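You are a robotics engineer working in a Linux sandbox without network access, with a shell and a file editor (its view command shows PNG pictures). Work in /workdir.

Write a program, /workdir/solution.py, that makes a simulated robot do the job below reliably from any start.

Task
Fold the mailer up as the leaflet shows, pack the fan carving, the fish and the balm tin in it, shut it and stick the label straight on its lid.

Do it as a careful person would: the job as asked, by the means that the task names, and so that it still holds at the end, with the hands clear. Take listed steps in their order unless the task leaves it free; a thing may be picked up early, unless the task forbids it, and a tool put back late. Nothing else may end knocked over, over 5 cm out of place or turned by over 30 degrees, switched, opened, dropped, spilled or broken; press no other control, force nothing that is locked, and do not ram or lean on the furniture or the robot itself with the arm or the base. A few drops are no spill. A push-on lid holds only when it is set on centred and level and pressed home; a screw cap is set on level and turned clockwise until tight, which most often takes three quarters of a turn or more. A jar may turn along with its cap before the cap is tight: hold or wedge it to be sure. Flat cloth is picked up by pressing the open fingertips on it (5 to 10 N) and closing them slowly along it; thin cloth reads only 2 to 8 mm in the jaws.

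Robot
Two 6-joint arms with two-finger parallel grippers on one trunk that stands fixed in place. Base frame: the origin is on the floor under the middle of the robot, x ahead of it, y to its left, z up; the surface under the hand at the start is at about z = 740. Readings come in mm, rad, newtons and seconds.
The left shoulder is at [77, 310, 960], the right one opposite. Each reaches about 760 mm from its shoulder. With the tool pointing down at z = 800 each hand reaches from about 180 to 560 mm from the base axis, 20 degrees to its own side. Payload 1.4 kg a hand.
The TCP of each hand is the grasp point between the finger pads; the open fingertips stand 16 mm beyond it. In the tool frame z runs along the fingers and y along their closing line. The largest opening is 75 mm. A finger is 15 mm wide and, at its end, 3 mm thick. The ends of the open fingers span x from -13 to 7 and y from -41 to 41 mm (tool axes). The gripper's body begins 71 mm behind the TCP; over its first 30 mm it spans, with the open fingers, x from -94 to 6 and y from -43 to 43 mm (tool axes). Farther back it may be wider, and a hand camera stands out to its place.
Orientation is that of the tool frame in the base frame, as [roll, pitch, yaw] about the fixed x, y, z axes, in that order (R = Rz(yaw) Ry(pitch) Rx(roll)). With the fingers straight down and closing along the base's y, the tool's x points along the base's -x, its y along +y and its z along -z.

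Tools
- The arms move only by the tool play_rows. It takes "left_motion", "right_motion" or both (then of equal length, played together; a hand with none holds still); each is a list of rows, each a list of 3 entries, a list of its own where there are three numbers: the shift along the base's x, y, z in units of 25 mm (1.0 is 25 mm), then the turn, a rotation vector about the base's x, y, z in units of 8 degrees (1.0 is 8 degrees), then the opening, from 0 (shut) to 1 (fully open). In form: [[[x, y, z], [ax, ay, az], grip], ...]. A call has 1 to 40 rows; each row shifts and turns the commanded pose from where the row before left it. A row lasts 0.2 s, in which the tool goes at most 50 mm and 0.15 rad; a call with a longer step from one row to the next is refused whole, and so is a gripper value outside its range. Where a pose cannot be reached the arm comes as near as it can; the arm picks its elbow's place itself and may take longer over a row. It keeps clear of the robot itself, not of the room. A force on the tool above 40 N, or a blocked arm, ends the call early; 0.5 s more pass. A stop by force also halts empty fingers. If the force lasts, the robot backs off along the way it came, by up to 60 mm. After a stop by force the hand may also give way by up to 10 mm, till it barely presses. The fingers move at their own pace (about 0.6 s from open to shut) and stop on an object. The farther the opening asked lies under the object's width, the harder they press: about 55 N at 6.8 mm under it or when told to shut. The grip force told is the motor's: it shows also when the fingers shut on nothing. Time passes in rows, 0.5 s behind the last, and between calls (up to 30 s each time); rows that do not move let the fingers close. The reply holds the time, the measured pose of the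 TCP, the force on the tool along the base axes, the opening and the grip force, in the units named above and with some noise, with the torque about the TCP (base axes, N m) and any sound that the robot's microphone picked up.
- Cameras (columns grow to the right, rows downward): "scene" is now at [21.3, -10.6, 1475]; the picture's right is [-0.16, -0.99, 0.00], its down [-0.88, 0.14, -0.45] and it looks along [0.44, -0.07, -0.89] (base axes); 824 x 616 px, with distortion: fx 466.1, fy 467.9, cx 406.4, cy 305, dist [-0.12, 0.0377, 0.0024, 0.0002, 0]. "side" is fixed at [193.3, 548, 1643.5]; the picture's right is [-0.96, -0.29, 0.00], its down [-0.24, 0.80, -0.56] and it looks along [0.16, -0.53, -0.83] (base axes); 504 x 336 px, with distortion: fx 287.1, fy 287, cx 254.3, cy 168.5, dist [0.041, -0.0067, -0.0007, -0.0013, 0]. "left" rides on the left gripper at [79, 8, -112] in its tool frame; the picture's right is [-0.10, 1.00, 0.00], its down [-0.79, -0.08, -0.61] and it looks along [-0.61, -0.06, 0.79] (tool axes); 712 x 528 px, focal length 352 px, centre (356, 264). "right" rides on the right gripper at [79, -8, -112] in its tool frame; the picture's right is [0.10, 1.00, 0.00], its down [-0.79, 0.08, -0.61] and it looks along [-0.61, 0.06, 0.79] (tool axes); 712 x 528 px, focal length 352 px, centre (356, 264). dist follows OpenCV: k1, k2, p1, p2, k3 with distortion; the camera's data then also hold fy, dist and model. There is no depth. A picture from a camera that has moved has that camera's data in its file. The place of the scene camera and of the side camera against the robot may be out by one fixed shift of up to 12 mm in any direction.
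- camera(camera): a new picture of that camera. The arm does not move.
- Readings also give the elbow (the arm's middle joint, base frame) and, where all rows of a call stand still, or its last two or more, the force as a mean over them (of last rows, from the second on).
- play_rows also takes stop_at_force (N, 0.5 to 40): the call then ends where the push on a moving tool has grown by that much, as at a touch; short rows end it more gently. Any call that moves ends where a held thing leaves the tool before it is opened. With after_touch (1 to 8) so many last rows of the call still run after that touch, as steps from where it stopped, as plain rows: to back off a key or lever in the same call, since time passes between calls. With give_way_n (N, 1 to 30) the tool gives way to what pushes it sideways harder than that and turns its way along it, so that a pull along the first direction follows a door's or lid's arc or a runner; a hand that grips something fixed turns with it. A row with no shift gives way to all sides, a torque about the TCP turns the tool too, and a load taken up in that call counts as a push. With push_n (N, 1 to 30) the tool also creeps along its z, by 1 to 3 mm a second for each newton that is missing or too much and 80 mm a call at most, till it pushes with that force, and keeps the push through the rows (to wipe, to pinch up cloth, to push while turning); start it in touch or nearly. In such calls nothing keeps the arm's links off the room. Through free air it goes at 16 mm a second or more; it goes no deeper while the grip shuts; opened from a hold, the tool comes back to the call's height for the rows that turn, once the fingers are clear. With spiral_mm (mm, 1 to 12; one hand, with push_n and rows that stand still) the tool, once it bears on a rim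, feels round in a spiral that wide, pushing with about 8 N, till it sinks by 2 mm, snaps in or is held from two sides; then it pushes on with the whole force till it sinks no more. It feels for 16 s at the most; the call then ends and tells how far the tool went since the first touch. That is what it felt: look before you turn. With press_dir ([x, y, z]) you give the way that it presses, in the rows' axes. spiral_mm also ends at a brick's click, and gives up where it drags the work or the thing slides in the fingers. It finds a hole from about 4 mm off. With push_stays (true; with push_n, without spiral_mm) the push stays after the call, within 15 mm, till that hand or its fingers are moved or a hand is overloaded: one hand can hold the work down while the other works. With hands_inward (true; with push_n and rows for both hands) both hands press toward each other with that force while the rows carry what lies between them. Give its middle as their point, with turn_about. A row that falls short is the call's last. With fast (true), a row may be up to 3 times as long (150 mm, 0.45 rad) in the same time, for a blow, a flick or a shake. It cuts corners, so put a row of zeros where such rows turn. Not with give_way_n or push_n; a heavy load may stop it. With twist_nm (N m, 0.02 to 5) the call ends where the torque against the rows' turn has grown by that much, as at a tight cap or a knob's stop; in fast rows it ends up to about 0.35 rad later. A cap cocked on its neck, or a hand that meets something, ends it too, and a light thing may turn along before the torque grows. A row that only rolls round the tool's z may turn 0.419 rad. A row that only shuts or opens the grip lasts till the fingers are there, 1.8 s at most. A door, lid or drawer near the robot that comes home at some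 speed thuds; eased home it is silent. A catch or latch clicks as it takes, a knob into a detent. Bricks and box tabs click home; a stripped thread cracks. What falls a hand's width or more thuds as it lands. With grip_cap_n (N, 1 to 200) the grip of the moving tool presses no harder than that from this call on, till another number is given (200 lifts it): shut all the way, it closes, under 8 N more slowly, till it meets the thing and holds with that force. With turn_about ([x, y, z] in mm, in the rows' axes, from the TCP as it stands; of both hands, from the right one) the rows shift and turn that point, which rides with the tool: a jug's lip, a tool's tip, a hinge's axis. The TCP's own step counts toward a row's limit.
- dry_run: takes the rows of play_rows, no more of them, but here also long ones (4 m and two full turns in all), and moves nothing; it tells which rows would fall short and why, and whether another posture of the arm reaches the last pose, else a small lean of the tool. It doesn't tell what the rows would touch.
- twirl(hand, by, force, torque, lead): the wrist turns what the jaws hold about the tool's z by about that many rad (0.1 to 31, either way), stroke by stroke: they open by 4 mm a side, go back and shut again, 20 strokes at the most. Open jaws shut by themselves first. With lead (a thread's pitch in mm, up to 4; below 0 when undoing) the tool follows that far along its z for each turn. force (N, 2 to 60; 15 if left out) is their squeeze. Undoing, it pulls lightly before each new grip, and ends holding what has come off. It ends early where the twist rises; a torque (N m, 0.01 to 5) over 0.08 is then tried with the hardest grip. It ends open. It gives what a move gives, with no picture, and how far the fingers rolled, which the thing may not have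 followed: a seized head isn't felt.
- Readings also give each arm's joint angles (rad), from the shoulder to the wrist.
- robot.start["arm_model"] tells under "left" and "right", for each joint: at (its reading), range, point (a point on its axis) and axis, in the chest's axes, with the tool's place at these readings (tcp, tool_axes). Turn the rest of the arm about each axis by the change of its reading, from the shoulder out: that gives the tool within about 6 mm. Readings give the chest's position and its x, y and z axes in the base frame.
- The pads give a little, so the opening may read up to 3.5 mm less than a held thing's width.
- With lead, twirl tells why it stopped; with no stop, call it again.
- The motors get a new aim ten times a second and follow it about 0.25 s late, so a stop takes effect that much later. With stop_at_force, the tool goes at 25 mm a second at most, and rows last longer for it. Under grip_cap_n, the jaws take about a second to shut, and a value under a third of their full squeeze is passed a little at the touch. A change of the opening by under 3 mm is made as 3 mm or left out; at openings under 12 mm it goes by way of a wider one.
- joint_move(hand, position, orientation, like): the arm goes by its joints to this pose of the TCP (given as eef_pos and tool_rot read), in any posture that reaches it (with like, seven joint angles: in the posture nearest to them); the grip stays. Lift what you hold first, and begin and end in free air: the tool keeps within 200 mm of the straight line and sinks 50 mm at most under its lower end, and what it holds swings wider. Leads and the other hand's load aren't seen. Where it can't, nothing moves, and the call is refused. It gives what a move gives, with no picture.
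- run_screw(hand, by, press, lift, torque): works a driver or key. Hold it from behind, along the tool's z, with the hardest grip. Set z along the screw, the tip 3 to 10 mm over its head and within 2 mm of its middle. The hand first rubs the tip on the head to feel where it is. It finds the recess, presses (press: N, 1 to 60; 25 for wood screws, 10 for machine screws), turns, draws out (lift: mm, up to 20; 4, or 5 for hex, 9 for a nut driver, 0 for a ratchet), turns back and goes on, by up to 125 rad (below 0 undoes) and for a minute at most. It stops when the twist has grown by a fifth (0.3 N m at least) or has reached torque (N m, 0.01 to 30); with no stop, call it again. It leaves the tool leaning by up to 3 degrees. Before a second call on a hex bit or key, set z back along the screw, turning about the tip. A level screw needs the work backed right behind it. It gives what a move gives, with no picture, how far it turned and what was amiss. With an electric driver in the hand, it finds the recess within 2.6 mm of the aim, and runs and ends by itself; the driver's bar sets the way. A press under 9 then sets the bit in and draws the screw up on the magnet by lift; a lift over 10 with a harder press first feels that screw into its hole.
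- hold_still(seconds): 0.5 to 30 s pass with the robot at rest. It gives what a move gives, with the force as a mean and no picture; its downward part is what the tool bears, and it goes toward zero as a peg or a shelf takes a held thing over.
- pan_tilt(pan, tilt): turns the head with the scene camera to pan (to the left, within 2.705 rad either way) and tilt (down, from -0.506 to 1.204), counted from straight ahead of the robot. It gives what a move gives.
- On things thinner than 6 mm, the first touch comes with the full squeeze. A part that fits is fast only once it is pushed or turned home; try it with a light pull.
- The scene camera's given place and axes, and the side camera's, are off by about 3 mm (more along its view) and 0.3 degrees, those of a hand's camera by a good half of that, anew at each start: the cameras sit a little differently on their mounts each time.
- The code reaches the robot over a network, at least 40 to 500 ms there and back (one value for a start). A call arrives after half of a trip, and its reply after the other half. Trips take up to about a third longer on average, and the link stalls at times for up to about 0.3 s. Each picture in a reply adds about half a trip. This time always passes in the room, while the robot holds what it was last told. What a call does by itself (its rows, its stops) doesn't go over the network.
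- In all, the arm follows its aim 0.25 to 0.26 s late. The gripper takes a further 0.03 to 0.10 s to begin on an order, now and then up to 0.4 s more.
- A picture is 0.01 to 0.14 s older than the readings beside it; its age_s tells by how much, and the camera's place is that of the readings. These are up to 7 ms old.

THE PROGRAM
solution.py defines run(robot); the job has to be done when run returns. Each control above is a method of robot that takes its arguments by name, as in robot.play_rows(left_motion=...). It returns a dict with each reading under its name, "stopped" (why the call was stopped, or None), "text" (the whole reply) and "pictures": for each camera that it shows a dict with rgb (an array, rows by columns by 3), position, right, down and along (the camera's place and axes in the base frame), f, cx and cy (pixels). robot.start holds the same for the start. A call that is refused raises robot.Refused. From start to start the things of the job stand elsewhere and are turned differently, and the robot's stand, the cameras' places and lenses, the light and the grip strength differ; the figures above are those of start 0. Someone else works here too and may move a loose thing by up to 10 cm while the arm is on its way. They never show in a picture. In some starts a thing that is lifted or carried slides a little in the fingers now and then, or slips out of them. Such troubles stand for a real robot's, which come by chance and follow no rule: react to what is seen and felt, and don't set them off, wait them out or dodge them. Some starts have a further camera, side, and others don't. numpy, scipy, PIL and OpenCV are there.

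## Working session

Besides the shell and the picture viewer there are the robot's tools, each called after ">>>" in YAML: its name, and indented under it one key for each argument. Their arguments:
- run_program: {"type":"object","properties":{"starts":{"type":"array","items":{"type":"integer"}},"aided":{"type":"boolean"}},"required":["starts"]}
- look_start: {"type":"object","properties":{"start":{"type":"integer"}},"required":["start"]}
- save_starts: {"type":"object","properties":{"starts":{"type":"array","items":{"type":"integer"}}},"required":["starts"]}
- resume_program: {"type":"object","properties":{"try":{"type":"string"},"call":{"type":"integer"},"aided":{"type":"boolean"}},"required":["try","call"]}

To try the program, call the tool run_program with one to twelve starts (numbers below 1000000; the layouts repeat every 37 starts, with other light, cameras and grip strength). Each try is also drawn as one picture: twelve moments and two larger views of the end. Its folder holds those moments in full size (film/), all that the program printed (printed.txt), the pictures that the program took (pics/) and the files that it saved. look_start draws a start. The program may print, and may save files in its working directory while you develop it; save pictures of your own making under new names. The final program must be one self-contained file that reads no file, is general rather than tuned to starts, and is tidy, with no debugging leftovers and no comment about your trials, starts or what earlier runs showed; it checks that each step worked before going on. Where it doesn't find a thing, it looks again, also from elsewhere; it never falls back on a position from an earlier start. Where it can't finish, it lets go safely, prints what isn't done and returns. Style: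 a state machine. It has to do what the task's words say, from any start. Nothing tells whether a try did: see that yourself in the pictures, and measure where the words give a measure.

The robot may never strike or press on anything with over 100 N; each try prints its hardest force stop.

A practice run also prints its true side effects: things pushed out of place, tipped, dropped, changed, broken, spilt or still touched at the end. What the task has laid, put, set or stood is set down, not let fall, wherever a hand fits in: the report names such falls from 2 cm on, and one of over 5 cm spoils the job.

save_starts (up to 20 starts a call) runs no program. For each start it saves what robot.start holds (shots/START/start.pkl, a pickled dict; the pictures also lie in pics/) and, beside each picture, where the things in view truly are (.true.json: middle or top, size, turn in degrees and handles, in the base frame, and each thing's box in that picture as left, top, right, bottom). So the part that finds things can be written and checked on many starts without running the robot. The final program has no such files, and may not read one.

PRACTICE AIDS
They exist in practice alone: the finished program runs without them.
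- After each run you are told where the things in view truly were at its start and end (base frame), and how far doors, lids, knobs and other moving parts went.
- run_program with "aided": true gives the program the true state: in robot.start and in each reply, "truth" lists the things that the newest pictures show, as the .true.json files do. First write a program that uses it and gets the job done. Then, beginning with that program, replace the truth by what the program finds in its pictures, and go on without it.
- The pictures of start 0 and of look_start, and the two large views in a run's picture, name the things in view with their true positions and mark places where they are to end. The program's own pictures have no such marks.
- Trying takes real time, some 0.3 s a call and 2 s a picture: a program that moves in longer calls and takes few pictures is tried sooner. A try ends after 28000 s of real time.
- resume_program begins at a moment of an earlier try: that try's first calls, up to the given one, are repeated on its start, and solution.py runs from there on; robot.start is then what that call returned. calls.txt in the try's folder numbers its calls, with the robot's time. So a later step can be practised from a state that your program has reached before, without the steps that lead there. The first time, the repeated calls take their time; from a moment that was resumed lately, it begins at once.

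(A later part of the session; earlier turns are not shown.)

```bash
cd /workdir && cat src/g_pack.py src/h_job.py
```

```text
# ---------------------------------------------------------------- moves for the goods

# Each thing's width, where along its length and under which heading it is taken, and the stance for laying it down.
GOODS = {'fan carving': (54, 1, 68, dict(u=7, w=-34.5, heading=0, pitch=32, roll=7)),
         'fish': (34, -7, 90, dict(u=7, w=16, heading=0, pitch=31, roll=0)),
         'balm tin': (49, 0, 90, dict(u=1, w=51.5, heading=90, pitch=8, roll=-6))}


def hover(hand, name, spot):
    width, _, heading, place = GOODS[name]
    hand.fly(spot, **dict(place, u=-10, w=25, z=80, heading=heading, gap=min(width + 26, 74)))


def straddle(hand, spot, hold):
    """Bring the pads, which lie behind the leaning fingertips, over the place where a thing is to be held."""
    heading = hand.stance['heading']
    hand.refer(spot)
    hand.go(u=0, w=hold - hand.stance['pitch'] / 2, z=BOARD + 32, heading=heading, settle=2)


def pick(hand, name):
    """Take the thing under the fingers across its width, and lift it clear of the others."""
    width, _, _, place = GOODS[name]
    lag = hand.miss()[2]
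    ground = touch_down(hand, BOARD + 4, 24, force=4) - abs(place['roll']) / 4
    hand.sweep([dict(z=ground + 1.5 - max(lag, 0)), dict(gap=0)], settle=4, grip_cap_n=25)
    hand.laden = True
    hand.go(z=ground + 45, speed=10)
    if abs(hand.gap - width) > 7:
        raise Failed(f'the {name} is not between the fingers')


def lay(hand, name, box, hold):
    """Carry the held thing round the wing and over the wall, and ease it down and up to its neighbour."""
    width, _, _, place = GOODS[name]
    hand.refer(box)
    beside = max(hand.stance['w'], 255)
    hand.sweep([dict(w=beside), dict(place, u=-6, w=beside, z=60), dict(w=165, z=RIM + 24), dict(w=place['w'] + 8)])
    hand.go(u=place['u'] - hold)
    hand.sweep([dict(z=34, speed=16), dict(z=28, speed=3)])
    lag, force = hand.miss()[2], hand.force[2]
    for z in np.arange(24, -12, -2.5):
        hand.go(z=z, w=place['w'] + np.interp(z, (13, 16), (0, 8)), speed=4)
        if hand.miss()[2] - lag > np.interp(hand.force[2] - force, (0, 4), (4.5, 2.5)):
            break
    if hand.gap < width - 12:
        raise Failed(f'the {name} has slipped from the fingers')
    hand.laden = False
    hand.sweep([dict(gap=hand.gap + 7)], settle=2, grip_cap_n=200)
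    hand.sweep([dict(z=30, speed=8), dict(z=RIM + 25), dict(u=-8), dict(w=250)])


# ---------------------------------------------------------------- moves for the label

LID_TOP = RIM + CARD / 2
LABEL_PLACE = 4, -20, 0


def take_label(hand, label):
    """Raise the label's free end on the lower finger, pinch it and peel it off its feeder."""
    hand.refer(label)
    hand.go(u=-66, w=0, z=61, finger=INNER, gap=32, heading=90, roll=-62, speed=12, settle=2)
    hand.go(u=-33, speed=6, settle=1)
    du, _, dz = np.clip(-hand.miss(), -4, 4)
    hand.frame = label.moved(du, 0, 0).sloped(dz / 2, 0)
    hand.sweep([dict(u=-32.5), dict(u=-31.5, z=75, gap=24), dict(u=-28, z=81, gap=14)], speed=4, settle=1)
    hand.has_label = True
    hand.go(u=-24, z=87, finger=MIDDLE, gap=0, settle=4)
    hand.sweep([dict(u=-25, z=95), dict(u=-23, z=110), dict(u=-19, z=135), dict(z=170, speed=12)], speed=5)


def lay_label(hand, spot):
    """Bring the label's far end down on the lid, then its held end."""
    hand.refer(spot)
    hand.sweep([dict(u=-15, w=0, z=127, heading=90, speed=12), dict(u=-24, z=110), dict(u=-29, z=95),
                dict(u=-31, z=84)], speed=6)


def free_label(hand):
    """Open the fingers and draw the lower one out from under the label."""
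    hand.has_label = False
    hand.go(finger=INNER, gap=14, settle=3)
    hand.sweep([dict(u=-46, z=84, roll=-55), dict(u=-64, z=86), dict(u=-70, z=130, speed=16)], speed=3)
    hand.go(u=-30, w=120, z=160)


def reach_label(hand, spot):
    hand.fly(spot, u=20, w=80, z=150, heading=90, pitch=30, gap=8)
    hand.go(w=0, z=100)
    press_down(hand, 14, height=LID_TOP)


def rub_label(hand):
    """Press the label on at its ends, its corners and its middle."""
    for w, gap in (0, 66), (-18, 70), (18, 70), (0, 24):
        hand.sweep([dict(push=NO_PUSH), dict(z=96), dict(u=0, w=w, gap=gap)])
        press_down(hand, 12, height=LID_TOP)
    hand.sweep([dict(push=NO_PUSH), dict(z=96), dict(w=100, z=150)])


# ---------------------------------------------------------------- what the robot knows of the work

SURVEY = [dict(u=10, w=60, z=130, heading=20, pitch=-10), dict(u=20, w=110, z=110, heading=85),
          dict(u=10, w=70, z=70, heading=100, roll=-20), dict(u=30, w=120, z=80, heading=65, pitch=20),
          dict(u=20, w=110, z=90, heading=40, roll=25), dict(u=10, w=90, z=80, roll=35),
          dict(u=30, w=50, z=70, pitch=15), dict(u=10, w=0, z=70, heading=-30, roll=-10, pitch=-15)]
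# For each kind of hinge: the least angle that will do once it is creased, the usual one, and the largest.
CREASED = {'inner': (22, 30, 140), 'ear': (78, 90, 120), 'front': (19, 28, 92), 'back': (0, 41, 60),
           'outer': (19, 30, 70), 'tuck': (52, 68, 110), 'wing': (85, 100, 135), 'lid': (89, 90, 92)}


def side_hinges(hand):
    return [f'{hand.name} {part}' for part in ('outer', 'top', 'inner')]


class Bench:
    """The two hands, and the mailer's place and folds as last seen."""

    def __init__(self, robot):
        self.robot = robot
        self.left, self.right = self.hands = [Hand(robot, name, robot.start) for name in ('left', 'right')]
        self.left.other, self.right.other = self.right, self.left
        self.box = self.lane = self.scene_pose = self.label = None
        self.folds = dict.fromkeys(PANELS, 0.0)

    def park(self):
        for hand in self.hands:
            hand.park()

    def scene(self):
        view = View(self.robot.camera(camera='scene')['pictures']['scene'])
        if self.scene_pose:
            view.place, view.axes = self.scene_pose
        return view

    def locate_blank(self):
        view = self.scene()
        rough = search_blank(view, self.box, 130, 40, cell=3.0)
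        if len(settle_view(view, rough, (8, 4, 3), [30, 30, 0, 0, 0, 5])[0]) < 80:
            raise Failed('the blank is not in sight')
        place, axes = self.scene_pose
        back = axes @ view.axes.T
        self.box = Frame(*(place + back @ (rough.origin - view.place))[:2], rough.yaw + turn_of(back)[2])

    def survey(self, hand):
        """Learn an arm's errors from its camera's pictures of the blank."""
        sightings, misses, before = [], [], self.box
        for stance in SURVEY:
            hand.fly(Frame(np.clip(self.box.x, 310, 380), self.box.y), **stance)
            view = hand.look()
            hide_shut_fingers(view, hand.side)
            carry_view(view, search_blank(view, self.box, 60, 12, blur=2), self.box)
            if len(settle_view(view, self.box, (15, 8, 4, 3), [30, 30, 30, 8, 8, 8])[0]) > 40:
                sightings.append((view, view.place, view.axes))
                misses = fit_arm(hand, sightings)
        if sum(miss < 5 for miss in misses) < 5:
            raise Failed(f'the {hand.name} hand\'s pictures of the blank do not agree')
        hand.chain.tip = FINGERTIP + np.median([see_fingertips(view) for view, _, _ in sightings], 0)
        hand.fly(self.box, u=0, w=80, z=50, gap=8)
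        hand.chain.tip[2] += touch_down(hand, CARD) - CARD + 0.5
        hand.sweep([dict(z=20), dict(z=160, w=100)])
        hand.park()
        self.locate_blank()
        if not self.box.near(before, 2, 1):
            raise Failed('the blank has moved')

    def locate(self, *hands):
        """Find the mailer anew; the stances of the given hands, which are at it, go along. Gives the sight of it."""
        edges = Edges(self.scene(), self.box)
        edges.locate(self.folds)
        self.box = edges.frame
        for hand in hands:
            if not hand.frame.near(self.box, 25, 10):
                raise Failed('the mailer has moved')
            hand.frame = self.box
        return edges

    def measure(self, *groups, hand=None):
        """Find the mailer and the angles of some groups of hinges, with the help of a hand's camera if given."""
        sights = [self.locate()]
        if hand:
            sights.append(Edges(hand.look(), self.box, 3))
            sights[1].search(self.folds, 4, 0.7, 1.2)
        self.fit(sights, groups)

    def fit(self, sights, groups, reluctance=0.5):
        for names in groups:
            choices = {name: [self.folds[name], *np.arange(0, CREASED[name.split()[-1]][2], 1.5 * len(names)**2)]
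                       for name in names}
            self.folds.update(fit_hinges(sights, self.folds, choices, reluctance))

    def overviews(self):
        """Sights of the mailer with the hands clear: from the scene camera, then from each hand's camera."""
        yield Edges(self.scene(), self.box)
        for hand in self.hands:
            hand.fly(Frame(0, self.lane), u=370, w=260, z=220, heading=90, pitch=30, gap=0 if hand.has_label else 74)
            view = hand.look()
            hand.park()
            yield Edges(view, self.box)

    def reassess(self, doubtful):
        """Find the mailer by the panels that are not in doubt, then the angles of the doubtful hinges."""
        for edges in self.overviews():
            with suppress(Failed):
                edges.locate({**self.folds, **dict.fromkeys(doubtful, np.nan)})
                self.fit([edges], [doubtful], reluctance=7)
            with suppress(Failed):
                edges.locate(self.folds)
                self.box = edges.frame
                return
        raise Failed('the mailer is not in sight')

    def creased(self, name):
        return self.folds[name] >= CREASED[name.split()[-1]][0]

    def until_creased(self, name, tries, hand=None):
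        """Give out tries till a hinge is seen to stay folded far enough."""
        for attempt in tries:
            if self.creased(name):
                return
            yield attempt
            self.folds[name] = CREASED[name.split()[-1]][1]
            self.measure([name], hand=hand)
        if not self.creased(name):
            raise Failed(f'the {name} hinge does not stay folded')

    def seek(self, hand, name, ground, swing):
        """Look for a thing on a hand's side with the scene camera, then with that hand's camera."""
        region = Frame(450, self.lane + 200 * hand.side)
        spot = see_thing(self.scene(), name, region, ground, 330, swing)
        for w, heading in (330, 0), (240, 25), (400, -15):
            if spot is None:
                hand.fly(Frame(0, self.lane), u=290, w=w, z=200, heading=heading, gap=74)
                spot = see_thing(hand.look(), name, region, ground, 330, swing)
        return spot

    def pitch_by_label(self, hand):
        """How far a hand at the blank's side has to lean back to stay clear of the label's free end."""
        if hand is self.left or self.label is None:
            return 0
        return np.clip((122 - self.box.local(self.label.origin)[0]) / 3.2, 0, 14)

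    def slide_box(self, x, y):
        """Take the box by its left side to a place, and keep hold of it."""
        hold_side(self.left, self.box)
        self.box = Frame(x, y)
        self.left.carry(self.box)

    def bring_box(self, x, y):
        if not self.box.near(Frame(x, y), 18, 5):
            self.slide_box(x, y)
            leave_side(self.left)
            self.locate()

    def locked(self, hand):
        return self.folds[hand.name + ' outer'] > 83

    def check_side(self, hand, pressed=True):
        """Tells whether a side that was rolled in is seen to stay so; notes its angles if it has sprung open."""
        outer, top, inner = side_hinges(hand)
        edges = self.locate()
        sprung = {**self.folds, outer: 50, top: 30, inner: 75}
        choices = {outer: np.arange(35 if pressed else 8, 70, 3), inner: np.arange(50, 105, 5)}
        sprung.update(fit_hinges([edges], sprung, choices))
        if not pressed or edges.score(sprung) > edges.score(self.folds) + 9:
            self.folds.update({outer: sprung[outer], top: 0, inner: sprung[top] + sprung[inner]})
        return self.locked(hand)

    def doubt_left_side(self):
        """See whether the left side has come open and let the walls fall."""
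        edges = Edges(self.scene(), self.box)
        unrolled = {'front': 52, 'back': 37, 'left outer': 50, 'left top': 0, 'left inner': 100}
        self.folds = max(self.folds, {**self.folds, **unrolled}, key=lambda folds: edges.find(folds)[0])

    def spring_back(self):
        """Note the angles to which the flaps return when no hand holds them."""
        limits = {'right wing': 100} if self.locked(self.left) else {'front': 52, 'back': 37}
        self.folds.update({name: min(self.folds[name], limit) for name, limit in limits.items()})
        for hand in self.hands:
            if not self.locked(hand):
                self.folds[hand.name + ' inner'] += self.folds[hand.name + ' top']
                self.folds[hand.name + ' top'] = 0

    def crease_inner_wall(self, hand):
        for force in self.until_creased(hand.name + ' inner', (15, 18, 12) * 2, hand):
            start_side(hand, self.box, force, self.pitch_by_label(hand))

    def fold_side(self, hand):
        outer, top, inner = side_hinges(hand)
        for _ in range(3):
            for _ in self.until_creased(outer, range(3)):
                self.crease_inner_wall(hand)
                if lift_side(hand, self.box, self.folds[outer], self.folds[inner]):
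                    self.folds[inner] = min(self.folds[inner], 20 + self.folds[inner] / 2)
                else:
                    self.measure([inner], hand=hand)
            roll_side(hand, self.box, self.folds[outer], self.folds[inner])
            self.folds.update({outer: 90, top: 85, inner: 95})
            if self.check_side(hand, lock_side(hand)):
                return
        raise Failed(f'the {hand.name} side does not lock')


# ---------------------------------------------------------------- the state machine

# The hinges whose angles are in doubt when a state breaks off.
AT_STAKE = {'raise_back': ['back'], 'raise_front': ['back'], 'pin_ears': ['back'], 'crease_tuck': ['tuck'],
            'lock_left_side': ['left outer', 'left inner'], 'lock_right_side': ['right outer', 'right inner'],
            'shut_lid': ['lid', 'tuck']}


class Job(Bench):
    """The states of the job. Each does one step, checks it, and gives the state that follows."""

    def __init__(self, robot):
        super().__init__(robot)
        self.packed, self.labelled, self.setbacks, self.broken_off = set(), False, 0, None

    def advance(self, state):
        try:
            return state()
        except (Failed, self.robot.Refused) as trouble:
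            print(f'Setback in {state.__name__}: {trouble}')
            self.setbacks += 1
            if state != self.recover:
                self.broken_off = state.__name__
            return self.recover if self.setbacks < 12 else self.finish

    def find_blank(self):
        """Find the blank, and take the scene camera's sight of it as the measure of all places."""
        self.park()
        for pan, tilt in (-0.1, 1.08), (-0.4, 1.0), (0.3, 1.0):
            self.robot.pan_tilt(pan=pan, tilt=tilt)
            view = self.scene()
            self.box = search_blank(view, Frame(350, 400 * pan), 240, 60, cell=3.0)
            if len(settle_view(view, self.box, (8, 4, 3), [30, 30, 8, 0.3, 0.3, 5])[0]) > 110:
                self.scene_pose, self.lane = (view.place, view.axes), self.box.y
                return self.survey_arms
        raise Failed('the blank is not in sight')

    def survey_arms(self):
        for hand in self.hands:
            if not hand.surveyed:
                self.survey(hand)
                hand.surveyed = True
        self.label = self.seek(self.right, 'label', FEEDER, 45)
        self.park()
        return self.square_blank

    def square_blank(self):
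        """Lay the blank square to the robot, where both hands reach all its flaps."""
        goal = Frame(np.clip(self.box.x, 303, 345), self.lane + 5)
        for _ in range(4):
            if not self.box.near(goal, 15, 5):
                drag(self.hands, self.box, goal)
                self.box = goal
                self.locate()
        if not self.box.near(goal, 30, 10):
            raise Failed('the blank does not slide')
        return self.crease_flaps

    def crease_flaps(self):
        """Crease the inner wall and the ears of each side while the other hand holds the blank down."""
        for hand in self.right, self.left:
            holder = hand.other
            inner, front, back = (f'{hand.name} {flap}' for flap in ('inner', 'front ear', 'back ear'))
            if all(map(self.creased, (inner, front, back))):
                continue
            hand.fly(self.box, u=0, w=200, z=110)
            holder.fly(self.box, u=-15, w=48, z=90, heading=85, pitch=30, gap=74)
            press_down(holder, 20, (0, -4))
            self.locate()
            self.crease_inner_wall(hand)
            for _ in self.until_creased(front, range(4), hand):
                crease_ear(hand, self.box, -84, self.folds[front])
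            hand.go(u=0, w=170, z=105, pitch=0)
            holder.sweep([dict(push=NO_PUSH), dict(z=20), dict(u=45)])
            press_down(holder, 20, (0, -4))
            self.locate()
            for _ in self.until_creased(back, range(4), hand):
                crease_ear(hand, self.box, 88, self.folds[back])
            holder.sweep([dict(push=NO_PUSH), dict(z=90), dict(w=120), dict(w=180, z=130, heading=20, pitch=0)])
        return self.raise_back

    def raise_back(self):
        """Lift the back wall by its left ear, and hand it over to the right hand."""
        left, right, wall = self.left, self.right, self.folds['back']
        self.locate()
        grip_back_ear(left, self.box, wall, max(6, wall - 30))
        turn_back_wall(left, (wall, 0), (max(wall, 20), 2))
        self.box = Frame(np.clip(self.box.x, 345, 374), self.lane + 10)
        left.carry(self.box)
        turn_back_wall(left, (max(wall, 20), 2), (42, 1))
        self.folds['back'] = 41
        self.locate()
        grip_back_ear(right, self.box, 41, 3)
        leave_back_ear(left)
        self.box = Frame(378, self.lane + 20)
        right.carry(self.box)
        right.sweep([dict(push=(5, 0, 0))] * 4 + [dict(push=NO_PUSH)])
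        return self.raise_front

    def raise_front(self):
        self.locate()
        self.left.fly(self.box, u=-102, w=60, z=100, heading=90, pitch=16, gap=30)
        if self.folds['front']:
            self.measure(['front'], hand=self.left)
        for _ in self.until_creased('front', range(3), self.left):
            tip_box(self.right)
        self.right.go(push=(-2, 0, -8), speed=3, **on_back_ear(45, 7))
        self.folds['back'] = 45
        self.locate(self.left)
        raise_front_wall(self.left, self.folds['front'])
        self.folds['front'] = 88
        return self.pin_ears

    def pin_ears(self):
        """Take both right ears in the right hand, which so holds the front and the back wall upright."""
        left, right = self.left, self.right
        self.locate(right)
        right.go(push=NO_PUSH)
        for heading in -0.2, -1.5, 1.3, -0.8, 0.5, -2.2, 2, -1.2, 0:
            turn_back_wall(right, (self.folds['back'], 0), (70, 0))
            self.folds['back'] = 89
            if pin_front_ear(right, heading):
                left.go(gap=24, settle=2)
                self.measure(['front'], hand=left)
                if self.folds['front'] > 85:
                    break
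                left.go(gap=0)
            release_back_wall(right)
            self.folds.update(front=88, back=37)
            self.locate(right)
            right.go(settle=1)
            pinch(right, 'back ear')
        else:
            raise Failed('the front ear does not go between the fingers')
        left.go(gap=40)
        left.sweep([dict(z=110), dict(w=150, z=130, gap=0)])
        self.fit([self.locate()], [['front']], reluctance=7)
        if self.folds['front'] < 80:
            raise Failed('the front wall does not stand')
        return self.lock_left_side

    def lock_left_side(self):
        self.fold_side(self.left)
        self.folds.update(front=89.5, back=89.5)
        self.right.go(gap=16, push=NO_PUSH)
        self.right.sweep([dict(u=20, z=90, pitch=42), dict(u=-15, w=200, z=150, pitch=12)])
        return self.lock_right_side

    def lock_right_side(self):
        if not self.check_side(self.left):
            raise Failed('the left side has come open')
        self.slide_box(378, self.lane + 90)
        self.left.go(push=(0, 0, -10))
        self.locate()
        self.fold_side(self.right)
        self.right.park()
        leave_side(self.left)
        return self.pack

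    def pack(self):
        if not self.check_side(self.right):
            raise Failed('the right side has come open')
        self.bring_box(350, max(self.lane + 20, -110))
        self.park()
        spots = {name: self.seek(self.left, name, BOARD, 180) for name in GOODS if name not in self.packed}
        for name, spot in spots.items():
            if spot is None:
                raise Failed(f'the {name} is not in sight')
            if not self.holds(spot):
                self.fetch(name, spot)
            self.packed.add(name)
        return self.check_packing

    def holds(self, spot):
        return all(np.abs(self.box.local(spot.origin)[:2]) < (HALF_DEPTH, EAR_HINGE))

    def fetch(self, name, spot):
        """Take a thing that was seen at a frame, after a closer look, and lay it in the box."""
        hand = self.left
        for _ in range(4):
            flip = (spot.yaw + 25) % 180 - 25 - spot.yaw
            hold = GOODS[name][1] * cos(flip)
            hover(hand, name, spot.moved(0, 0, flip))
            seen = see_closely(hand.look(), name, spot, BOARD, 120)
            if seen and seen.near(spot, 25, 15):
                straddle(hand, seen.moved(0, 0, flip), hold)
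                spot, seen = seen, see_thing(hand.look(), name, seen, BOARD, 120, 20)
                if seen and seen.near(spot, 12, 10):
                    pick(hand, name)
                    self.locate()
                    return lay(hand, name, self.box, hold)
            if seen is None:
                break
            spot = seen
        raise Failed(f'the {name} is not where it was')

    def check_packing(self):
        self.park()
        view = self.locate().view
        for name in GOODS:
            spot = see_thing(view, name, self.box.moved(80, 150, 0), CARD, 330, 180)
            if spot and not self.holds(spot):
                self.packed.remove(name)
                raise Failed(f'the {name} is not in the box')
        self.bring_box(352, np.clip(self.lane + 60, -45, 20))
        return self.crease_tuck

    def crease_tuck(self):
        """Crease the tuck flap while the left hand holds the lid."""
        left, right = self.left, self.right
        hold_lid(left, self.box)
        left.go(push=(-2, 0, -5))
        self.locate()
        for _ in self.until_creased('tuck', range(3)):
            if self.folds['tuck'] < 25:
                start_tuck(right, self.box)
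                self.folds['tuck'] = 35
                self.locate()
            fold_tuck(right, self.box, 0, 127, w=16, force=6)
            right.go(settle=5)
            leave_tuck(right)
        return self.crease_wings

    def crease_wings(self):
        """Crease the right wing, and hold the lid by it for the left one."""
        left, right = self.left, self.right
        fold_wing(right, self.box)
        self.folds['right wing'] = 175
        right.go(push=(-1, 0, -9))
        if not left.parked:
            left.go(gap=30, push=NO_PUSH)
            left.go(w=190, z=165)
        self.locate()
        fold_wing(left, self.box)
        left.go(settle=3)
        for hand in self.hands:
            leave_wing(hand)
            self.folds[hand.name + ' wing'] = CREASED['wing'][1]
        self.locate()
        return self.shut_lid

    def shut_lid(self):
        right, lid = self.right, self.folds['lid']
        if lid < 60:
            fold_tuck(right, self.box, lid, 110, w=5, force=3)
            lower_lid(right, lid)
        for w in 5, -20, 25, 5:
            if right.parked:
                right.fly(self.box, u=-10, w=w, z=170, heading=90, pitch=42, gap=70, finger=OUTER)
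            press_lid(right)
            self.park()
            self.folds.update(lid=90, tuck=90)
            self.measure(['lid'])
            if self.creased('lid'):
                return self.fetch_label
            if self.folds['lid'] < 60:
                break
        raise Failed('the lid does not stay shut')

    def fetch_label(self):
        right = self.right
        label = self.seek(right, 'label', FEEDER, 45)
        if label is None:
            raise Failed('the label is not in sight')
        if self.holds(label):
            reach_label(self.left, label)
            return self.press_label
        right.fly(label, u=-70, w=0, z=120, heading=90, roll=-55, gap=16)
        label = see_closely(right.look(), 'label', label, FEEDER, 40)
        if label is None:
            raise Failed('the label is not where it was')
        take_label(right, label)
        return self.stick_label

    def stick_label(self):
        """See how the label hangs in the fingers, and lay it straight on the lid."""
        left, right = self.left, self.right
        self.locate()
        spot = self.box.moved(*LABEL_PLACE)
        for shown in spot, spot.moved(-15, 45, 0):
            right.fly(shown, u=-15, w=0, z=165, heading=90, roll=-60)
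            hanging = shown.sloped(155, 38)
            label = see_thing(self.scene(), 'label', hanging, 0, 24, 20)
            if label:
                break
        else:
            right.has_label = False
            raise Failed('the label is not in the fingers')
        du, dv, _ = hanging.local(label.origin)
        lay_label(right, spot.moved(0, 0, hanging.yaw - label.yaw).moved(-0.4 * du, -dv, 0))
        reach_label(left, spot)
        free_label(right)
        right.park()
        return self.press_label

    def press_label(self):
        rub_label(self.left)
        self.park()
        label = see_thing(self.locate().view, 'label', self.box, LID_TOP, 70, 30)
        if label is None:
            raise Failed('the label is not on the lid')
        self.labelled = label.near(self.box.moved(*LABEL_PLACE), 20, 8)
        return self.finish

    def recover(self):
        """Clear the hands, see how far the mailer is folded, and go on from there."""
        for hand in self.hands:
            if not hand.parked:
                let_go(hand)
        self.park()
        if not self.scene_pose:
            return self.find_blank
        if not self.right.surveyed:
            self.locate_blank()
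            return self.survey_arms
        if self.locked(self.left) and self.broken_off.startswith('lock'):
            self.doubt_left_side()
        self.spring_back()
        self.reassess(AT_STAKE.get(self.broken_off, []))
        self.spring_back()
        if not self.locked(self.left):
            return self.square_blank if self.broken_off in ('square_blank', 'crease_flaps') else self.raise_back
        for done, state in ((self.locked(self.right), self.lock_right_side), (len(self.packed) == len(GOODS), self.pack),
                            (self.folds['tuck'] > 25, self.check_packing), (self.creased('right wing'), self.crease_tuck),
                            (self.creased('left wing'), self.crease_wings), (self.creased('lid'), self.shut_lid)):
            if not done:
                return state
        return self.stick_label if self.right.has_label else self.fetch_label

    def finish(self):
        for hand in self.hands:
            if not hand.parked:
                with suppress(Failed, self.robot.Refused):
                    let_go(hand)
                    hand.park()
        steps = {'folding the mailer': all(map(self.locked, self.hands)),
                 **{f'packing the {name}': name in self.packed for name in GOODS},
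                 'shutting the lid': self.creased('lid'), 'sticking the label on straight': self.labelled}
        undone = [step for step, done in steps.items() if not done]
        print('Not done: ' + ', '.join(undone) if undone else 'The mailer is packed, shut and labelled.')


def run(robot):
    job = Job(robot)
    state = job.find_blank
    while state:
        state = job.advance(state)
```

```bash
cd /workdir && cat src/a_geom.py src/b_arm.py
```

```text
"""Fold a roll-end mailer, pack three goods in it, shut it and label it.

Lengths are in mm, angles in degrees, forces in newtons. Heights count from the table top.
The mailer's frame has its origin in the middle of its floor, u toward the lid, v to the left.
"""
import re
from contextlib import suppress
from copy import copy
from itertools import product

import cv2
import numpy as np
from scipy.optimize import least_squares
from scipy.spatial import cKDTree
from scipy.spatial.transform import Rotation
from scipy.special import erf

TABLE = 740.0
CARD = 2.8


class Failed(Exception):
    """A step did not have its effect."""


# ---------------------------------------------------------------- geometry

def turn(vector):
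    """Rotation matrix of a rotation vector in degrees."""
    return cv2.Rodrigues(np.radians(np.asarray(vector, float)))[0]


def turn_of(matrix):
    """Rotation vector in degrees of a rotation matrix."""
    return np.degrees(Rotation.from_matrix(matrix).as_rotvec())


def sin(angle):
    return np.sin(np.radians(angle))


def cos(angle):
    return np.cos(np.radians(angle))


def unit(vectors):
    return vectors / (np.linalg.norm(vectors, axis=-1, keepdims=True) + 1e-12)


def shade_of(rgb):
    return np.log(rgb[..., :2].astype(np.float32).mean(-1) + 8)


class Frame:
    """A place and a turn on the table."""

    def __init__(self, x=0.0, y=0.0, yaw=0.0):
        self.x, self.y, self.yaw = x, y, yaw
        self.origin = np.array([x, y, TABLE])
        self.axes = turn([0, 0, yaw])

    def world(self, points):
        return np.asarray(points, float) @ self.axes.T + self.origin

    def local(self, points):
        return (np.asarray(points, float) - self.origin) @ self.axes

    def moved(self, du, dv, dyaw):
        frame = Frame(*self.world([du, dv, 0])[:2], self.yaw + dyaw)
        frame.origin, frame.axes = self.world([du, dv, 0]), self.axes @ turn([0, 0, dyaw])
        return frame

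    def toward(self, other, share):
        return Frame(*[a + (b - a) * share for a, b in zip((self.x, self.y, self.yaw), (other.x, other.y, other.yaw))])

    def sloped(self, height, angle):
        """This frame raised off the table, with u running downhill."""
        frame = copy(self)
        frame.origin, frame.axes = self.world([0, 0, height]), self.axes @ turn([0, angle, 0])
        return frame

    def near(self, other, distance, angle):
        return np.linalg.norm(self.origin - other.origin) < distance and abs(self.yaw - other.yaw) < angle


class View:
    """A picture with its camera."""

    def __init__(self, picture):
        self.rgb = picture['rgb']
        self.place = np.array(picture['position'], float)
        left, _, right = np.linalg.svd(np.c_[picture['right'], picture['down'], picture['along']])
        self.axes = left @ right
        self.lens = np.array([[picture['f'], 0, picture['cx']],
                              [0, picture.get('fy', picture['f']), picture['cy']], [0, 0, 1.0]])
        self.dist = np.array(picture.get('dist', np.zeros(5)), float)
        self.shade = shade_of(self.rgb)

    def project(self, points):
        seen = (np.asarray(points, float) - self.place) @ self.axes
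        depth = np.maximum(seen[..., 2], 1e-3)
        x, y = seen[..., 0] / depth, seen[..., 1] / depth
        k1, k2, p1, p2, k3 = self.dist
        r = np.minimum(x * x + y * y, 4)
        radial = 1 + r * (k1 + r * (k2 + r * k3))
        bent = np.stack([x * radial + 2 * p1 * x * y + p2 * (r + 2 * x * x),
                         y * radial + p1 * (r + 2 * y * y) + 2 * p2 * x * y], -1)
        return bent * self.lens[[0, 1], [0, 1]] + self.lens[:2, 2]

    def read(self, image, points):
        """Values of a float image at points in space; NaN outside the picture."""
        pixels = np.clip(self.project(points), -1e4, 1e4).astype(np.float32)
        flat = pixels.reshape(len(pixels), -1, 2)
        values = cv2.remap(image, flat[..., 0], flat[..., 1], cv2.INTER_LINEAR,
                           borderValue=(np.nan,) * 4)
        return values.reshape(pixels.shape[:-1] + image.shape[2:])

    def plan(self, image, frame, half, cell, height):
        """The image laid on a level square round a frame: rows run along u, columns along v."""
        steps = np.arange(-half, half + cell / 2, cell)
        grid = np.stack(np.meshgrid(steps, steps, [height], indexing='ij'), -1)[:, :, 0]
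        return self.read(image, frame.world(grid))


# ---------------------------------------------------------------- arms

DOWN = np.diag([-1.0, 1, -1])
FLANGE = np.array([[0, 0, 1.0], [0, 1, 0], [-1, 0, 0]])
WRIST_TO_TCP = np.array([166.3, 0, -44])
FINGERTIP = np.array([-2, 0, 16.0])
FINGERTIP_HALF_WIDTH = 7.5
LOWEST = np.array([-147, -88, -88, -88, -88, -118.0])
HIGHEST = np.array([147, 118, 85, 88, 88, 118.0])
STRETCHED = -55
FRICTION_LAG = np.array([0.06, 0.2, 0.18, 0.55, 0.52, 0.55])
ROWS_LATE = np.array([0, 0, 0, 0.45, 0.45, 0.45])
STIFFNESS = np.radians([350, 350, 400, 30, 22, 20]) * 1000
WIDEST = 75.0
INNER, MIDDLE, OUTER = 1, 0, -1


class Chain:
    """Kinematics of one arm, with the joint offsets and the base shift that its readings lack."""

    def __init__(self, side):
        self.base = np.array([60, 300.0 * side, 960])
        self.offsets, self.shift, self.tip = np.zeros(6), np.zeros(3), FINGERTIP.copy()

    def links(self, joints):
        """Joint places, joint axes, TCP and tool axes as the robot reckons them."""
        place, axes, places, spins = self.base, np.eye(3), [], []
        reaches = (0, 0, 0), (20, 0, 0), (0, 0, 264), (245, 0, 60), (74, 0, 0), (0, 0, 0)
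        for reach, axis, angle in zip(reaches, (2, 1, 1, 1, 2, 0), joints):
            place = place + axes @ reach
            places.append(place)
            spins.append(axes[:, axis])
            axes = axes @ turn(np.eye(3)[axis] * angle)
        return np.array(places), np.array(spins), place + axes @ WRIST_TO_TCP, axes @ FLANGE

    def solve(self, tcp, axes):
        """Joint angles for a TCP pose as the robot reckons it."""
        last = axes @ FLANGE.T
        wrist = tcp - last @ WRIST_TO_TCP - self.base
        swing = np.arctan2(wrist[1], wrist[0])
        m = turn([0, 0, -np.degrees(swing)]) @ last
        dip = (np.arctan2(-m[2, 0], m[0, 0]) + 2) % (2 * np.pi) - 2
        out, up = np.hypot(*wrist[:2]) - 20 - 74 * np.cos(dip), wrist[2] + 74 * np.sin(dip)
        upper, fore = 264, np.hypot(245, 60)
        bend = np.arccos(np.clip((out**2 + up**2 - upper**2 - fore**2) / (2 * upper * fore), -1, 1))
        shoulder = np.arctan2(out, up) - np.arctan2(fore * np.sin(bend), upper + fore * np.cos(bend))
        elbow = bend - np.arctan2(245, 60)
        return np.degrees([swing, shoulder, elbow, dip - shoulder - elbow,
                           np.arcsin(np.clip(m[1, 0], -1, 1)), np.arctan2(-m[1, 2], m[1, 1])])

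    def true_tcp(self, joints):
        tcp, axes = self.links(joints + self.offsets)[2:]
        return tcp + self.shift, axes

    def joints_for(self, tip, axes):
        return self.solve(tip - axes @ self.tip - self.shift, axes) - self.offsets

    def leaned(self, joints, angle):
        """Joints that keep the fingertips where they are, with the wrist tipped away from the trunk."""
        tcp, axes = self.true_tcp(joints)
        return self.joints_for(tcp + axes @ self.tip, turn([0, angle, 0]) @ axes)

    def give(self, joints, force):
        """How far the soft joints yield when the fingertips push with a force."""
        places, spins, tcp, axes = self.links(joints)
        return np.cross(spins, tcp + axes @ self.tip - places) @ force / STIFFNESS


def rows_for(plans, lean):
    """The rows that play the steps of one hand or of both."""
    rows = {hand.name + '_motion': [] for hand in plans}
    for strides in zip(*[hand.strides(steps, lean) for hand, steps in plans.items()]):
        parts = 1 + int(max(max(np.linalg.norm(shift) / 49, np.linalg.norm(spin) / 8.4) for shift, spin, _ in strides))
        for own, (shift, spin, grip) in zip(rows.values(), strides):
            own += [[list(shift / parts / 25), list(spin / parts / 8), grip]] * parts
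    return rows


class Hand:
    """One arm, moved by stances. A stance is given in a frame, alike for both hands:

    u, w, z  the working point; w counts toward the hand's own side
    finger   which point that is: the INNER or OUTER finger's tip, or the MIDDLE between them
    heading  turn from +u toward the other hand's side
    roll     lean of the fingers toward the inner finger
    pitch    lean of the fingers toward the heading
    gap      opening
    push     force (u, w, z) that the working point is to exert
    """

    KEYS = 'u', 'w', 'z', 'finger', 'heading', 'roll', 'pitch', 'gap', 'push'
    PLAIN = dict(finger=MIDDLE, heading=0, roll=0, pitch=0, gap=0, push=np.zeros(3))

    def __init__(self, robot, name, reply):
        self.robot, self.name = robot, name
        self.side = 1 if name == 'left' else -1
        self.mirror = np.array([1, self.side, 1])
        self.chain = Chain(self.side)
        self.frame, self.stance, self.other, self.clicks = Frame(), None, None, 0
        self.parked = self.laden = self.has_label = self.surveyed = False
        self.take(reply)
        self.rest_here()
        self.asked_gap, self.asked_force = min(self.gap, WIDEST), np.zeros(3)

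    def take(self, reply):
        """Note the readings of a reply."""
        self.reply = reply
        self.tcp = np.array(reply[self.name + '_eef_pos'], float)
        self.axes = Rotation.from_euler('xyz', reply[self.name + '_tool_rot']).as_matrix()
        self.joints = self.chain.solve(self.tcp, self.axes)
        self.gap, self.squeeze = reply[self.name + '_finger_gap'], reply[self.name + '_finger_force']
        self.force = np.array(reply[self.name + '_wrist_force'], float)

    def rest_here(self):
        """Take the reading for the robot's command, till a flight through free air shows how far off that is."""
        self.command, self.wanted, self.lead, self.unsure = (self.tcp, self.axes), self.joints, np.zeros(6), True

    def to_finger(self, axes, finger, gap):
        """From the middle of the fingertips to the working point, at the height of its lower corner."""
        return axes[:, 1] * -self.side * finger * gap / 2 - [0, 0, FINGERTIP_HALF_WIDTH * abs(axes[2, 0])]

    def joints_at(self, frame, stance):
        """Joints for a stance; the tool leans away from it where a joint would meet its limit."""
        axes = (frame.axes @ turn([0, 0, -self.side * stance['heading']])
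                @ turn([-self.side * stance['roll'], 0, 0]) @ turn([0, -stance['pitch'], 0]) @ DOWN)
        point = frame.world(self.mirror * [stance['u'], stance['w'], stance['z']])
        low, high = LOWEST + 3 - np.minimum(self.chain.offsets, 0), HIGHEST - 3 - np.maximum(self.chain.offsets, 0)
        for _ in range(80):
            joints = self.chain.joints_for(point - self.to_finger(axes, stance['finger'], stance['gap']), axes)
            excess = (joints - np.clip(joints, low, high))[3:]
            excess[0] += np.clip(0.2 * (np.clip(joints[2], STRETCHED, high[2]) - joints[2]), -2, 2)
            if np.abs(excess).max() < 0.05:
                break
            axes = turn(-0.7 * excess @ self.chain.links(joints)[1][3:]) @ axes
        return joints

    def step(self, frame, stance):
        return self.joints_at(frame, stance), stance['gap'], frame.axes @ (self.mirror * stance['push'])

    def where(self):
        """Where the working point has got to, as (u, w, z)."""
        tcp, axes = self.chain.true_tcp(self.joints)
        point = tcp + axes @ self.chain.tip + self.to_finger(axes, self.stance['finger'], self.gap)
        return self.frame.local(point) * self.mirror

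    def miss(self):
        return self.where() - [self.stance[key] for key in 'uwz']

    def strides(self, steps, lean):
        """Shift, turn and grip for each (joints, gap, force) step, leading by friction, lateness and give."""
        if lean:
            steps = [(self.chain.leaned(joints, lean), gap, force) for joints, gap, force in steps]
        for (joints, self.asked_gap, self.asked_force), (coming, _, _) in zip(steps, steps[1:] + steps[-1:]):
            self.lead = np.clip(self.lead + 8 * (joints - self.wanted), -FRICTION_LAG, FRICTION_LAG)
            self.wanted, self.parked = joints, False
            led = joints + self.lead + ROWS_LATE * (coming - joints) + self.chain.give(joints, self.asked_force)
            old, self.command = self.command, self.chain.links(np.clip(led, LOWEST + 0.5, HIGHEST - 0.5))[2:]
            yield (self.command[0] - old[0], turn_of(self.command[1] @ old[1].T),
                   float(np.clip(self.asked_gap / WIDEST, 0, 1)))

    def can_play(self, plans, lean=0):
        rows = rows_for({copy(hand): steps for hand, steps in plans.items()}, lean)
        return 'short by' not in self.robot.dry_run(**rows)['text']

    def reaches(self, **change):
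        return self.can_play({self: [self.step(self.frame, {**self.stance, **change})]})

    def play(self, steps, other_steps=(), **options):
        """Run steps, with as many of the other hand if given; the wrists lean away from the trunk if they must."""
        other = self.other
        while steps:
            plans = {hand: own[:30] for hand, own in ((self, steps), (other, other_steps)) if own}
            lean = next((lean for lean in (0, 3, 6, 10, 15) if self.can_play(plans, lean)), None)
            if lean is None:
                raise Failed(f'a move is out of the {self.name} arm\'s reach')
            reply = self.robot.play_rows(**rows_for(plans, lean), **options)
            self.clicks += (reply.get('heard') or '').count('click')
            stop, done = reply['stopped'], 30
            for hand in self, other:
                hand.take(reply)
                if stop:
                    hand.rest_here()
            if stop:
                # A flap that parts from the fingers stops a call just as a lost load does.
                if 'left the tool' not in stop or any(hand.laden and hand.name + ' hand' in stop
                                                      for hand in (self, other)):
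                    raise Failed(stop)
                done = min(int(re.search(r'row (\d+)|$', stop)[1] or 1), len(steps) - 1)
                if other.asked_force.any() and not other_steps:
                    other.play([(other.joints, other.asked_gap, other.asked_force * share) for share in (0.3, 0.6, 1)])
            steps, other_steps = steps[done:], other_steps[done:]

    def sweep(self, changes, speed=25, settle=0, **options):
        """Go straight from stance to stance, each given by what changes; speed in mm a row."""
        steps, old = [], self.stance
        for change in changes:
            new = {**old, **change}
            way = np.linalg.norm([new[key] - old[key] for key in 'uwz'])
            swing = np.linalg.norm([new[key] - old[key] for key in ('heading', 'roll', 'pitch')])
            jaws = abs(new['gap'] * new['finger'] - old['gap'] * old['finger'])
            count = int(np.ceil(max(max(way, 3 * swing) / change.get('speed', speed), swing / 7, jaws / 12, 1)))
            for share in np.arange(1, count + 1) / count:
                stance = {key: np.multiply(old[key], 1 - share) + np.multiply(new[key], share)
                          for key in self.KEYS}
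                steps.append(self.step(self.frame, stance))
            old = new
        self.play(steps + steps[-1:] * settle, **options)
        self.stance = {key: old[key] for key in self.KEYS}

    def go(self, speed=25, settle=0, **change):
        self.sweep([change], speed, settle)

    def fly(self, frame, **stance):
        """Go by the joints, through free air, to a stance in a frame."""
        stance = {**self.PLAIN, **stance}
        start, way = self.wanted, self.joints_at(frame, stance) - self.wanted
        count = int(np.abs(way * [1.6, 1.6, 1.6, 1, 1, 1]).max() / 7) + 1
        shares = np.r_[np.arange(1, count), count - 0.3, count] / count
        self.play([(start + way * share, stance['gap'], np.zeros(3)) for share in shares])
        self.frame, self.stance = frame, stance
        if self.unsure and np.linalg.norm(self.tcp - self.chain.links(self.wanted)[2]) > 3.5:
            self.command = self.chain.links(self.joints + self.lead)[2:]
            self.go(settle=1)
        self.unsure = False

    def refer(self, frame):
        """Give the present stance in another frame."""
        point = self.frame.world(self.mirror * [self.stance[key] for key in 'uwz'])
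        u, w, _ = frame.local(point) * self.mirror
        heading = self.stance['heading'] + self.side * ((frame.yaw - self.frame.yaw + 180) % 360 - 180)
        self.frame, self.stance = frame, dict(self.stance, u=u, w=w, heading=heading)

    def carry(self, frame, both=False, speed=12):
        """Keep the stance, or those of both hands, while its frame moves to another place."""
        count = int(np.linalg.norm([*(frame.origin - self.frame.origin), 3 * (frame.yaw - self.frame.yaw)]) / speed) + 1
        frames = [self.frame.toward(frame, share) for share in np.arange(1, count + 1) / count]
        hands = (self, self.other)[:1 + both]
        self.play(*[[hand.step(each, hand.stance) for each in frames] for hand in hands])
        for hand in hands:
            hand.frame = frame

    def park(self):
        if not self.parked:
            self.fly(Frame(), u=300, w=450, z=180, heading=-20, gap=self.asked_gap)
            self.parked = True

    def take_stance(self):
        """Make the pose that the hand has got to its stance."""
        angles = Rotation.from_matrix(self.chain.true_tcp(self.joints)[1] @ DOWN).as_euler('ZXY', degrees=True)
        heading, roll, pitch = -angles * [self.side, self.side, 1]
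        self.frame, self.stance = Frame(), dict(self.PLAIN, heading=heading, roll=roll, pitch=pitch, gap=self.gap)
        self.stance.update(zip('uwz', self.where()))

    def look(self):
        """A picture of the hand's camera, placed where it truly is."""
        view = View(self.robot.camera(camera=self.name)['pictures'][self.name])
        view.mount = self.axes.T @ (view.place - self.tcp), self.axes.T @ view.axes
        view.joints = self.joints
        self.place_view(view)
        return view

    def place_view(self, view):
        tcp, axes = self.chain.true_tcp(view.joints)
        view.place, view.axes = tcp + axes @ view.mount[0], axes @ view.mount[1]
```

```bash
cd /workdir && sed -n 1,70p src/f_moves.py; grep -n "def let_go" -A25 src/*.py; cat dev/y12.py /tmp/b.py dev/y11.py; cat mk.py; cat dev/fake.py
```

```text
# ---------------------------------------------------------------- moves by touch

NO_PUSH = (0, 0, 0)


def press_down(hand, force, against=(0, 0), height=CARD):
    """Set the fingertips on what lies under them and leave them pressing."""
    hand.sweep([dict(z=height + 9), dict(z=height - 1, speed=4), dict(push=(0, 0, 3 - force)),
                dict(push=(*against, 3 - force))])


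def touch_down(hand, height=0.0, reach=9, force=-np.inf):
    """Lower the working point till it stays behind its command and feels a force; give the height at which it rests."""
    hand.sweep([dict(z=height + 14), dict(z=height + 7, speed=4)])
    lag = hand.miss()[2]
    for depth in np.arange(1, reach, 1.3):
        hand.go(z=height - lag - depth, speed=3)
        if hand.miss()[2] > lag + 1.2 and hand.force[2] > force:
            return hand.where()[2]
    raise Failed('nothing was felt under the fingers')


def pinch(hand, what, thinnest=1.0, thickest=4.5, **change):
    hand.go(gap=0, **change)
    if not thinnest < hand.gap < thickest:
        hand.go(settle=3)
    if not thinnest < hand.gap < thickest:
        raise Failed(f'the {what} is not between the fingers')


def let_go(hand):
    """Set down what a hand carries, open its fingers and draw them out of whatever they are at."""
    hand.take_stance()
    while hand.laden and hand.gap > 10 and hand.miss()[2] < 4:
        hand.go(z=hand.stance['z'] - 6, gap=0)
    hand.laden = False
    hand.sweep([dict(gap=0 if hand.has_label else min(hand.gap + 16, WIDEST))], settle=3, grip_cap_n=200)
    ways = [dict(z=max(hand.stance['z'] + 70, 150)), dict(w=min(hand.stance['w'] + 140, 450))]
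    for way in ways[::-1] if abs(hand.axes[1, 2]) > 0.85 else ways:
        with suppress(Failed):
            hand.go(speed=12, **way)


# ---------------------------------------------------------------- moves for the flat blank

HALF_DEPTH, WALL = 61.5, 73.0
EAR_HINGE, EAR = 95.0, 57.5
SIDE_HINGE, SIDE_EDGE, ROLL_HINGE, TAB = 98.2, 250.0, 175.0, 3.0


def drag(hands, box, goal):
    """Slide the flat blank to a goal under the fingertips of both hands."""
    for hand in hands:
        hand.fly(box, u=0, w=135, z=45, gap=30)
        touch_down(hand, CARD)
        hand.go(push=(0, 0, -5))
        spot = hand.mirror * [0, 135, 0]
        way = (goal.world(spot) - box.world(spot)) @ goal.axes * hand.mirror
        hand.stance['push'] = way * 6 / max(np.linalg.norm(way), 8) - [0, 0, 5]
    for share in 0.1, 0.4, 0.7, 1, 1, 1, 1:
        for hand in hands:
            lack = np.r_[np.clip(0.35 * hand.miss()[:2], -2, 2), np.clip(0.5 * (15 - hand.force[2]), -4, 3)]
            hand.stance['push'] = hand.stance['push'] - lack
        hands[0].carry(box.toward(goal, share), both=True)
    for hand in hands:
        u, w, _ = hand.where()
        hand.go(u=u, w=w, push=(0, 0, -4))
    for hand in hands:
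src/f_moves.py:33:def let_go(hand):
src/f_moves.py-34-    """Set down what a hand carries, open its fingers and draw them out of whatever they are at."""
src/f_moves.py-35-    hand.take_stance()
src/f_moves.py-36-    while hand.laden and hand.gap > 10 and hand.miss()[2] < 4:
src/f_moves.py-37-        hand.go(z=hand.stance['z'] - 6, gap=0)
src/f_moves.py-38-    hand.laden = False
src/f_moves.py-39-    hand.sweep([dict(gap=0 if hand.has_label else min(hand.gap + 16, WIDEST))], settle=3, grip_cap_n=200)
src/f_moves.py-40-    ways = [dict(z=max(hand.stance['z'] + 70, 150)), dict(w=min(hand.stance['w'] + 140, 450))]
src/f_moves.py-41-    for way in ways[::-1] if abs(hand.axes[1, 2]) > 0.85 else ways:
src/f_moves.py-42-        with suppress(Failed):
src/f_moves.py-43-            hand.go(speed=12, **way)
src/f_moves.py-44-
src/f_moves.py-45-
src/f_moves.py-46-# ---------------------------------------------------------------- moves for the flat blank
src/f_moves.py-47-
src/f_moves.py-48-HALF_DEPTH, WALL = 61.5, 73.0
src/f_moves.py-49-EAR_HINGE, EAR = 95.0, 57.5
src/f_moves.py-50-SIDE_HINGE, SIDE_EDGE, ROLL_HINGE, TAB = 98.2, 250.0, 175.0, 3.0
src/f_moves.py-51-
src/f_moves.py-52-
src/f_moves.py-53-def drag(hands, box, goal):
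src/f_moves.py-54-    """Slide the flat blank to a goal under the fingertips of both hands."""
src/f_moves.py-55-    for hand in hands:
src/f_moves.py-56-        hand.fly(box, u=0, w=135, z=45, gap=30)
src/f_moves.py-57-        touch_down(hand, CARD)
src/f_moves.py-58-        hand.go(push=(0, 0, -5))
__name__='x';exec(open('/workdir/dev/y2.py').read())
cv2.setNumThreads(1);np.set_printoptions(precision=2)
L=pickle.load(open('/tmp/lab.pkl','rb'))
def cases(kinds,only=None):
  for l in L:
    d=l['d'];r=D[d];P=r['pics'];i=l['i'];b=Frame(*l['box']);t=Frame(*r['things']['label'])
    if only and d[5:] not in only: continue
    if not l['whole'] and d not in('runs/092_start1','runs/093_start131'): continue
    h=b.moved(*LABEL_PLACE).sloped(155,38)
    C={'scene':(P[i-1],Frame(450,r['lane']-200),FEEDER,330,45),'close':(P[i],t,FEEDER+3,40,10),'hang':(P[i+2],h,0,24,20),'nohang':(P[i-1],h,0,24,20),'nolid':(P[i-1],b,LID_TOP,70,30)}
    if l['whole']: C.update(lid=(P[-1],b,LID_TOP,70,30),nofeed=(P[-1],Frame(450,r['lane']-350),FEEDER,200,45))
    for k in kinds:
        if k in C: yield d[5:],k,view(C[k][0]),*C[k][1:]
exec(open('/workdir/dev/y12.py').read())
if len(sys.argv)>1: TINTS['label']=eval(sys.argv[1])
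R={}
for d,k,v,near,g,reach,sw in cases(['scene','close','hang','lid','nolid','nofeed']):
    s,f=match_thing(v,'label',near,g,reach,sw);R.setdefault(k,[]).append((s,d))
    if k=='scene': before=v.rgb
    if k=='hang':
        m=cv2.fillPoly(np.zeros(v.rgb.shape[:2],np.uint8),[np.int32(v.project(f.world([[-62,-38,0],[-62,38,0],[62,38,0],[62,-38,0]])))],1)>0
        m&=v.rgb[...,2]>before[...,2];v.rgb[m]=before[m];R.setdefault('nohang',[]).append((match_thing(v,'label',near,g,reach,sw)[0],d))
for k,S in R.items():
    S.sort(key=lambda r:r[0]*(-1 if k[:2]=='no' else 1));print(k,len(S),np.percentile([r[0] for r in S],[0,5,50,95,100]),*['%.2f %s'%r for r in S[:3]])
__name__='x';exec(open('/workdir/dev/y2.py').read())
cv2.setNumThreads(1)
L=pickle.load(open('/tmp/lab.pkl','rb'))
for d,r in D.items():
    if 'label' not in r['things'] or d[5:8]<'093' or any(l['d']==d for l in L): continue
    t=Frame(*r['things']['label']);P=r['pics']
    I=[i for i,p in enumerate(P) if p['name']=='right' and p['n']>600 and np.linalg.norm(t.local(p['tool'][0]+p['tool'][1]@FINGERTIP)-[-70,0,122])<25]
    if not I or len(P)<I[-1]+3: continue
    i=I[-1]
    if P[i+2]['name']!='scene': continue
    E=Edges(view(P[i+1]),Frame(352,np.clip(r['lane']+60,-45,20)));F={n:90*(n!='floor') for n in PANELS}
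    try: E.locate(F)
    except Failed: continue
    b=E.frame;L.append(dict(d=d,i=i,box=(b.x,b.y,b.yaw),whole=len(P)==i+4))
pickle.dump(L,open('/tmp/lab.pkl','wb'));print(len(L),[l['d'] for l in L if not l['whole']])
#!/usr/bin/env python3
# mk.py experiment [run:start:call ...]
import sys,glob,json
s=''.join(open(f).read() for f in sorted(glob.glob('/workdir/src/*.py')))+open('/workdir/dev/debug.py').read()
s+='RESUMES=[\n'
for a in sys.argv[2:]:
    r,st,c=map(int,a.split(':'));f=f'/workdir/runs/{r:03d}_start{st}/state_{c}.pkl'
    tj=json.load(open(glob.glob(f'/workdir/shots/{st%37}/pics/*scene.true.json')[0]));tj=tj if isinstance(tj,list) else tj['things']
    s+=f"({st},{c},{open(f,'rb').read()!r},{ {t['name']:t for t in tj if not t['name'].startswith('mailer')}!r}),\n"
s+=']\n'
for e in sys.argv[1].split('+'): s+=open(f'/workdir/dev/{e}.py').read()
compile(s,'s','exec');open('/workdir/solution.py','w').write(s)
# dry offline run of the moves with an ideal arm and an ideal eye, to catch coding errors and see clearances
import glob,pickle,sys
exec(''.join(open(f).read() for f in sorted(glob.glob('/workdir/src/*.py'))))
np.set_printoptions(precision=0,suppress=True,linewidth=200)
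st=pickle.load(open('/workdir/shots/0/start.pkl','rb'))
class Rb: start=st;Refused=KeyError
rows=0;worst={}
def caller():
    f=sys._getframe(2)
    while f.f_code.co_name in('go','park','pinch','sweep','fly','carry','step','<listcomp>','reaches'): f=f.f_back
    return f.f_code.co_name
_ja=Hand.joints_at
def ja(h,fr,s):
    j=_ja(h,fr,s);axes=(fr.axes@turn([0,0,-h.side*s['heading']])@turn([-h.side*s['roll'],0,0])@turn([0,-s['pitch'],0])@DOWN)
    k=caller(),h.name[0];worst[k]=max(worst.get(k,0),np.linalg.norm(turn_of(h.chain.true_tcp(j)[1]@axes.T)));return j
Hand.joints_at=ja
def play(h,steps,other=(),**o):
    global rows
    plans={x:s for x,s in((h,steps),(h.other,other)) if s};rows+=len(rows_for(plans,0)[h.name+'_motion'])+5
    for x,s in plans.items(): x.joints=s[-1][0];x.gap=s[-1][1] or 8;x.tcp,x.axes=x.chain.links(x.joints)[2:];x.clicks=1
Hand.play=play;Hand.can_play=lambda *a:True;Hand.look=lambda h:None
def touch_down(h,height=0,reach=9,force=0): h.go(z=height);return height
def pinch(h,w,a=0,b=0,**c): h.go(gap=0,**c)
_pick,_lay=pick,lay
def pick(h,n,*a):
    try:_pick(h,n,*a)
    except Failed:pass
def lay(h,n,*a):
    g=GOODS[n];GOODS[n]=(8,*g[1:]);_lay(h,n,*a)
class E: view=None;score=lambda a:0
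Bench.fit=lambda *a,**k:0;Bench.check_side=lambda s,h,p=0:True;see_closely=lambda v,name,n,g,r:n.sloped(3,0)
Bench.locate=lambda s,*h:E;Bench.measure=lambda s,*a,**k:None;Bench.scene=lambda s:None
see_thing=lambda v,n,near,g,reach,s:near if reach<300 else None
Bench.seek=lambda s,h,n,*a:Frame(520 if n!='label' else 460,s.lane+325*h.side)
for x,y in((300,-170),(345,30),(320,-70)):
    job=Job(Rb);job.box=Frame(x,y,7);job.lane=y;job.park();s=job.square_blank;rows=0;worst={}
    while s: s=s()
    print(x,y,rows*0.2,{k:round(v) for k,v in worst.items() if v>2})
```

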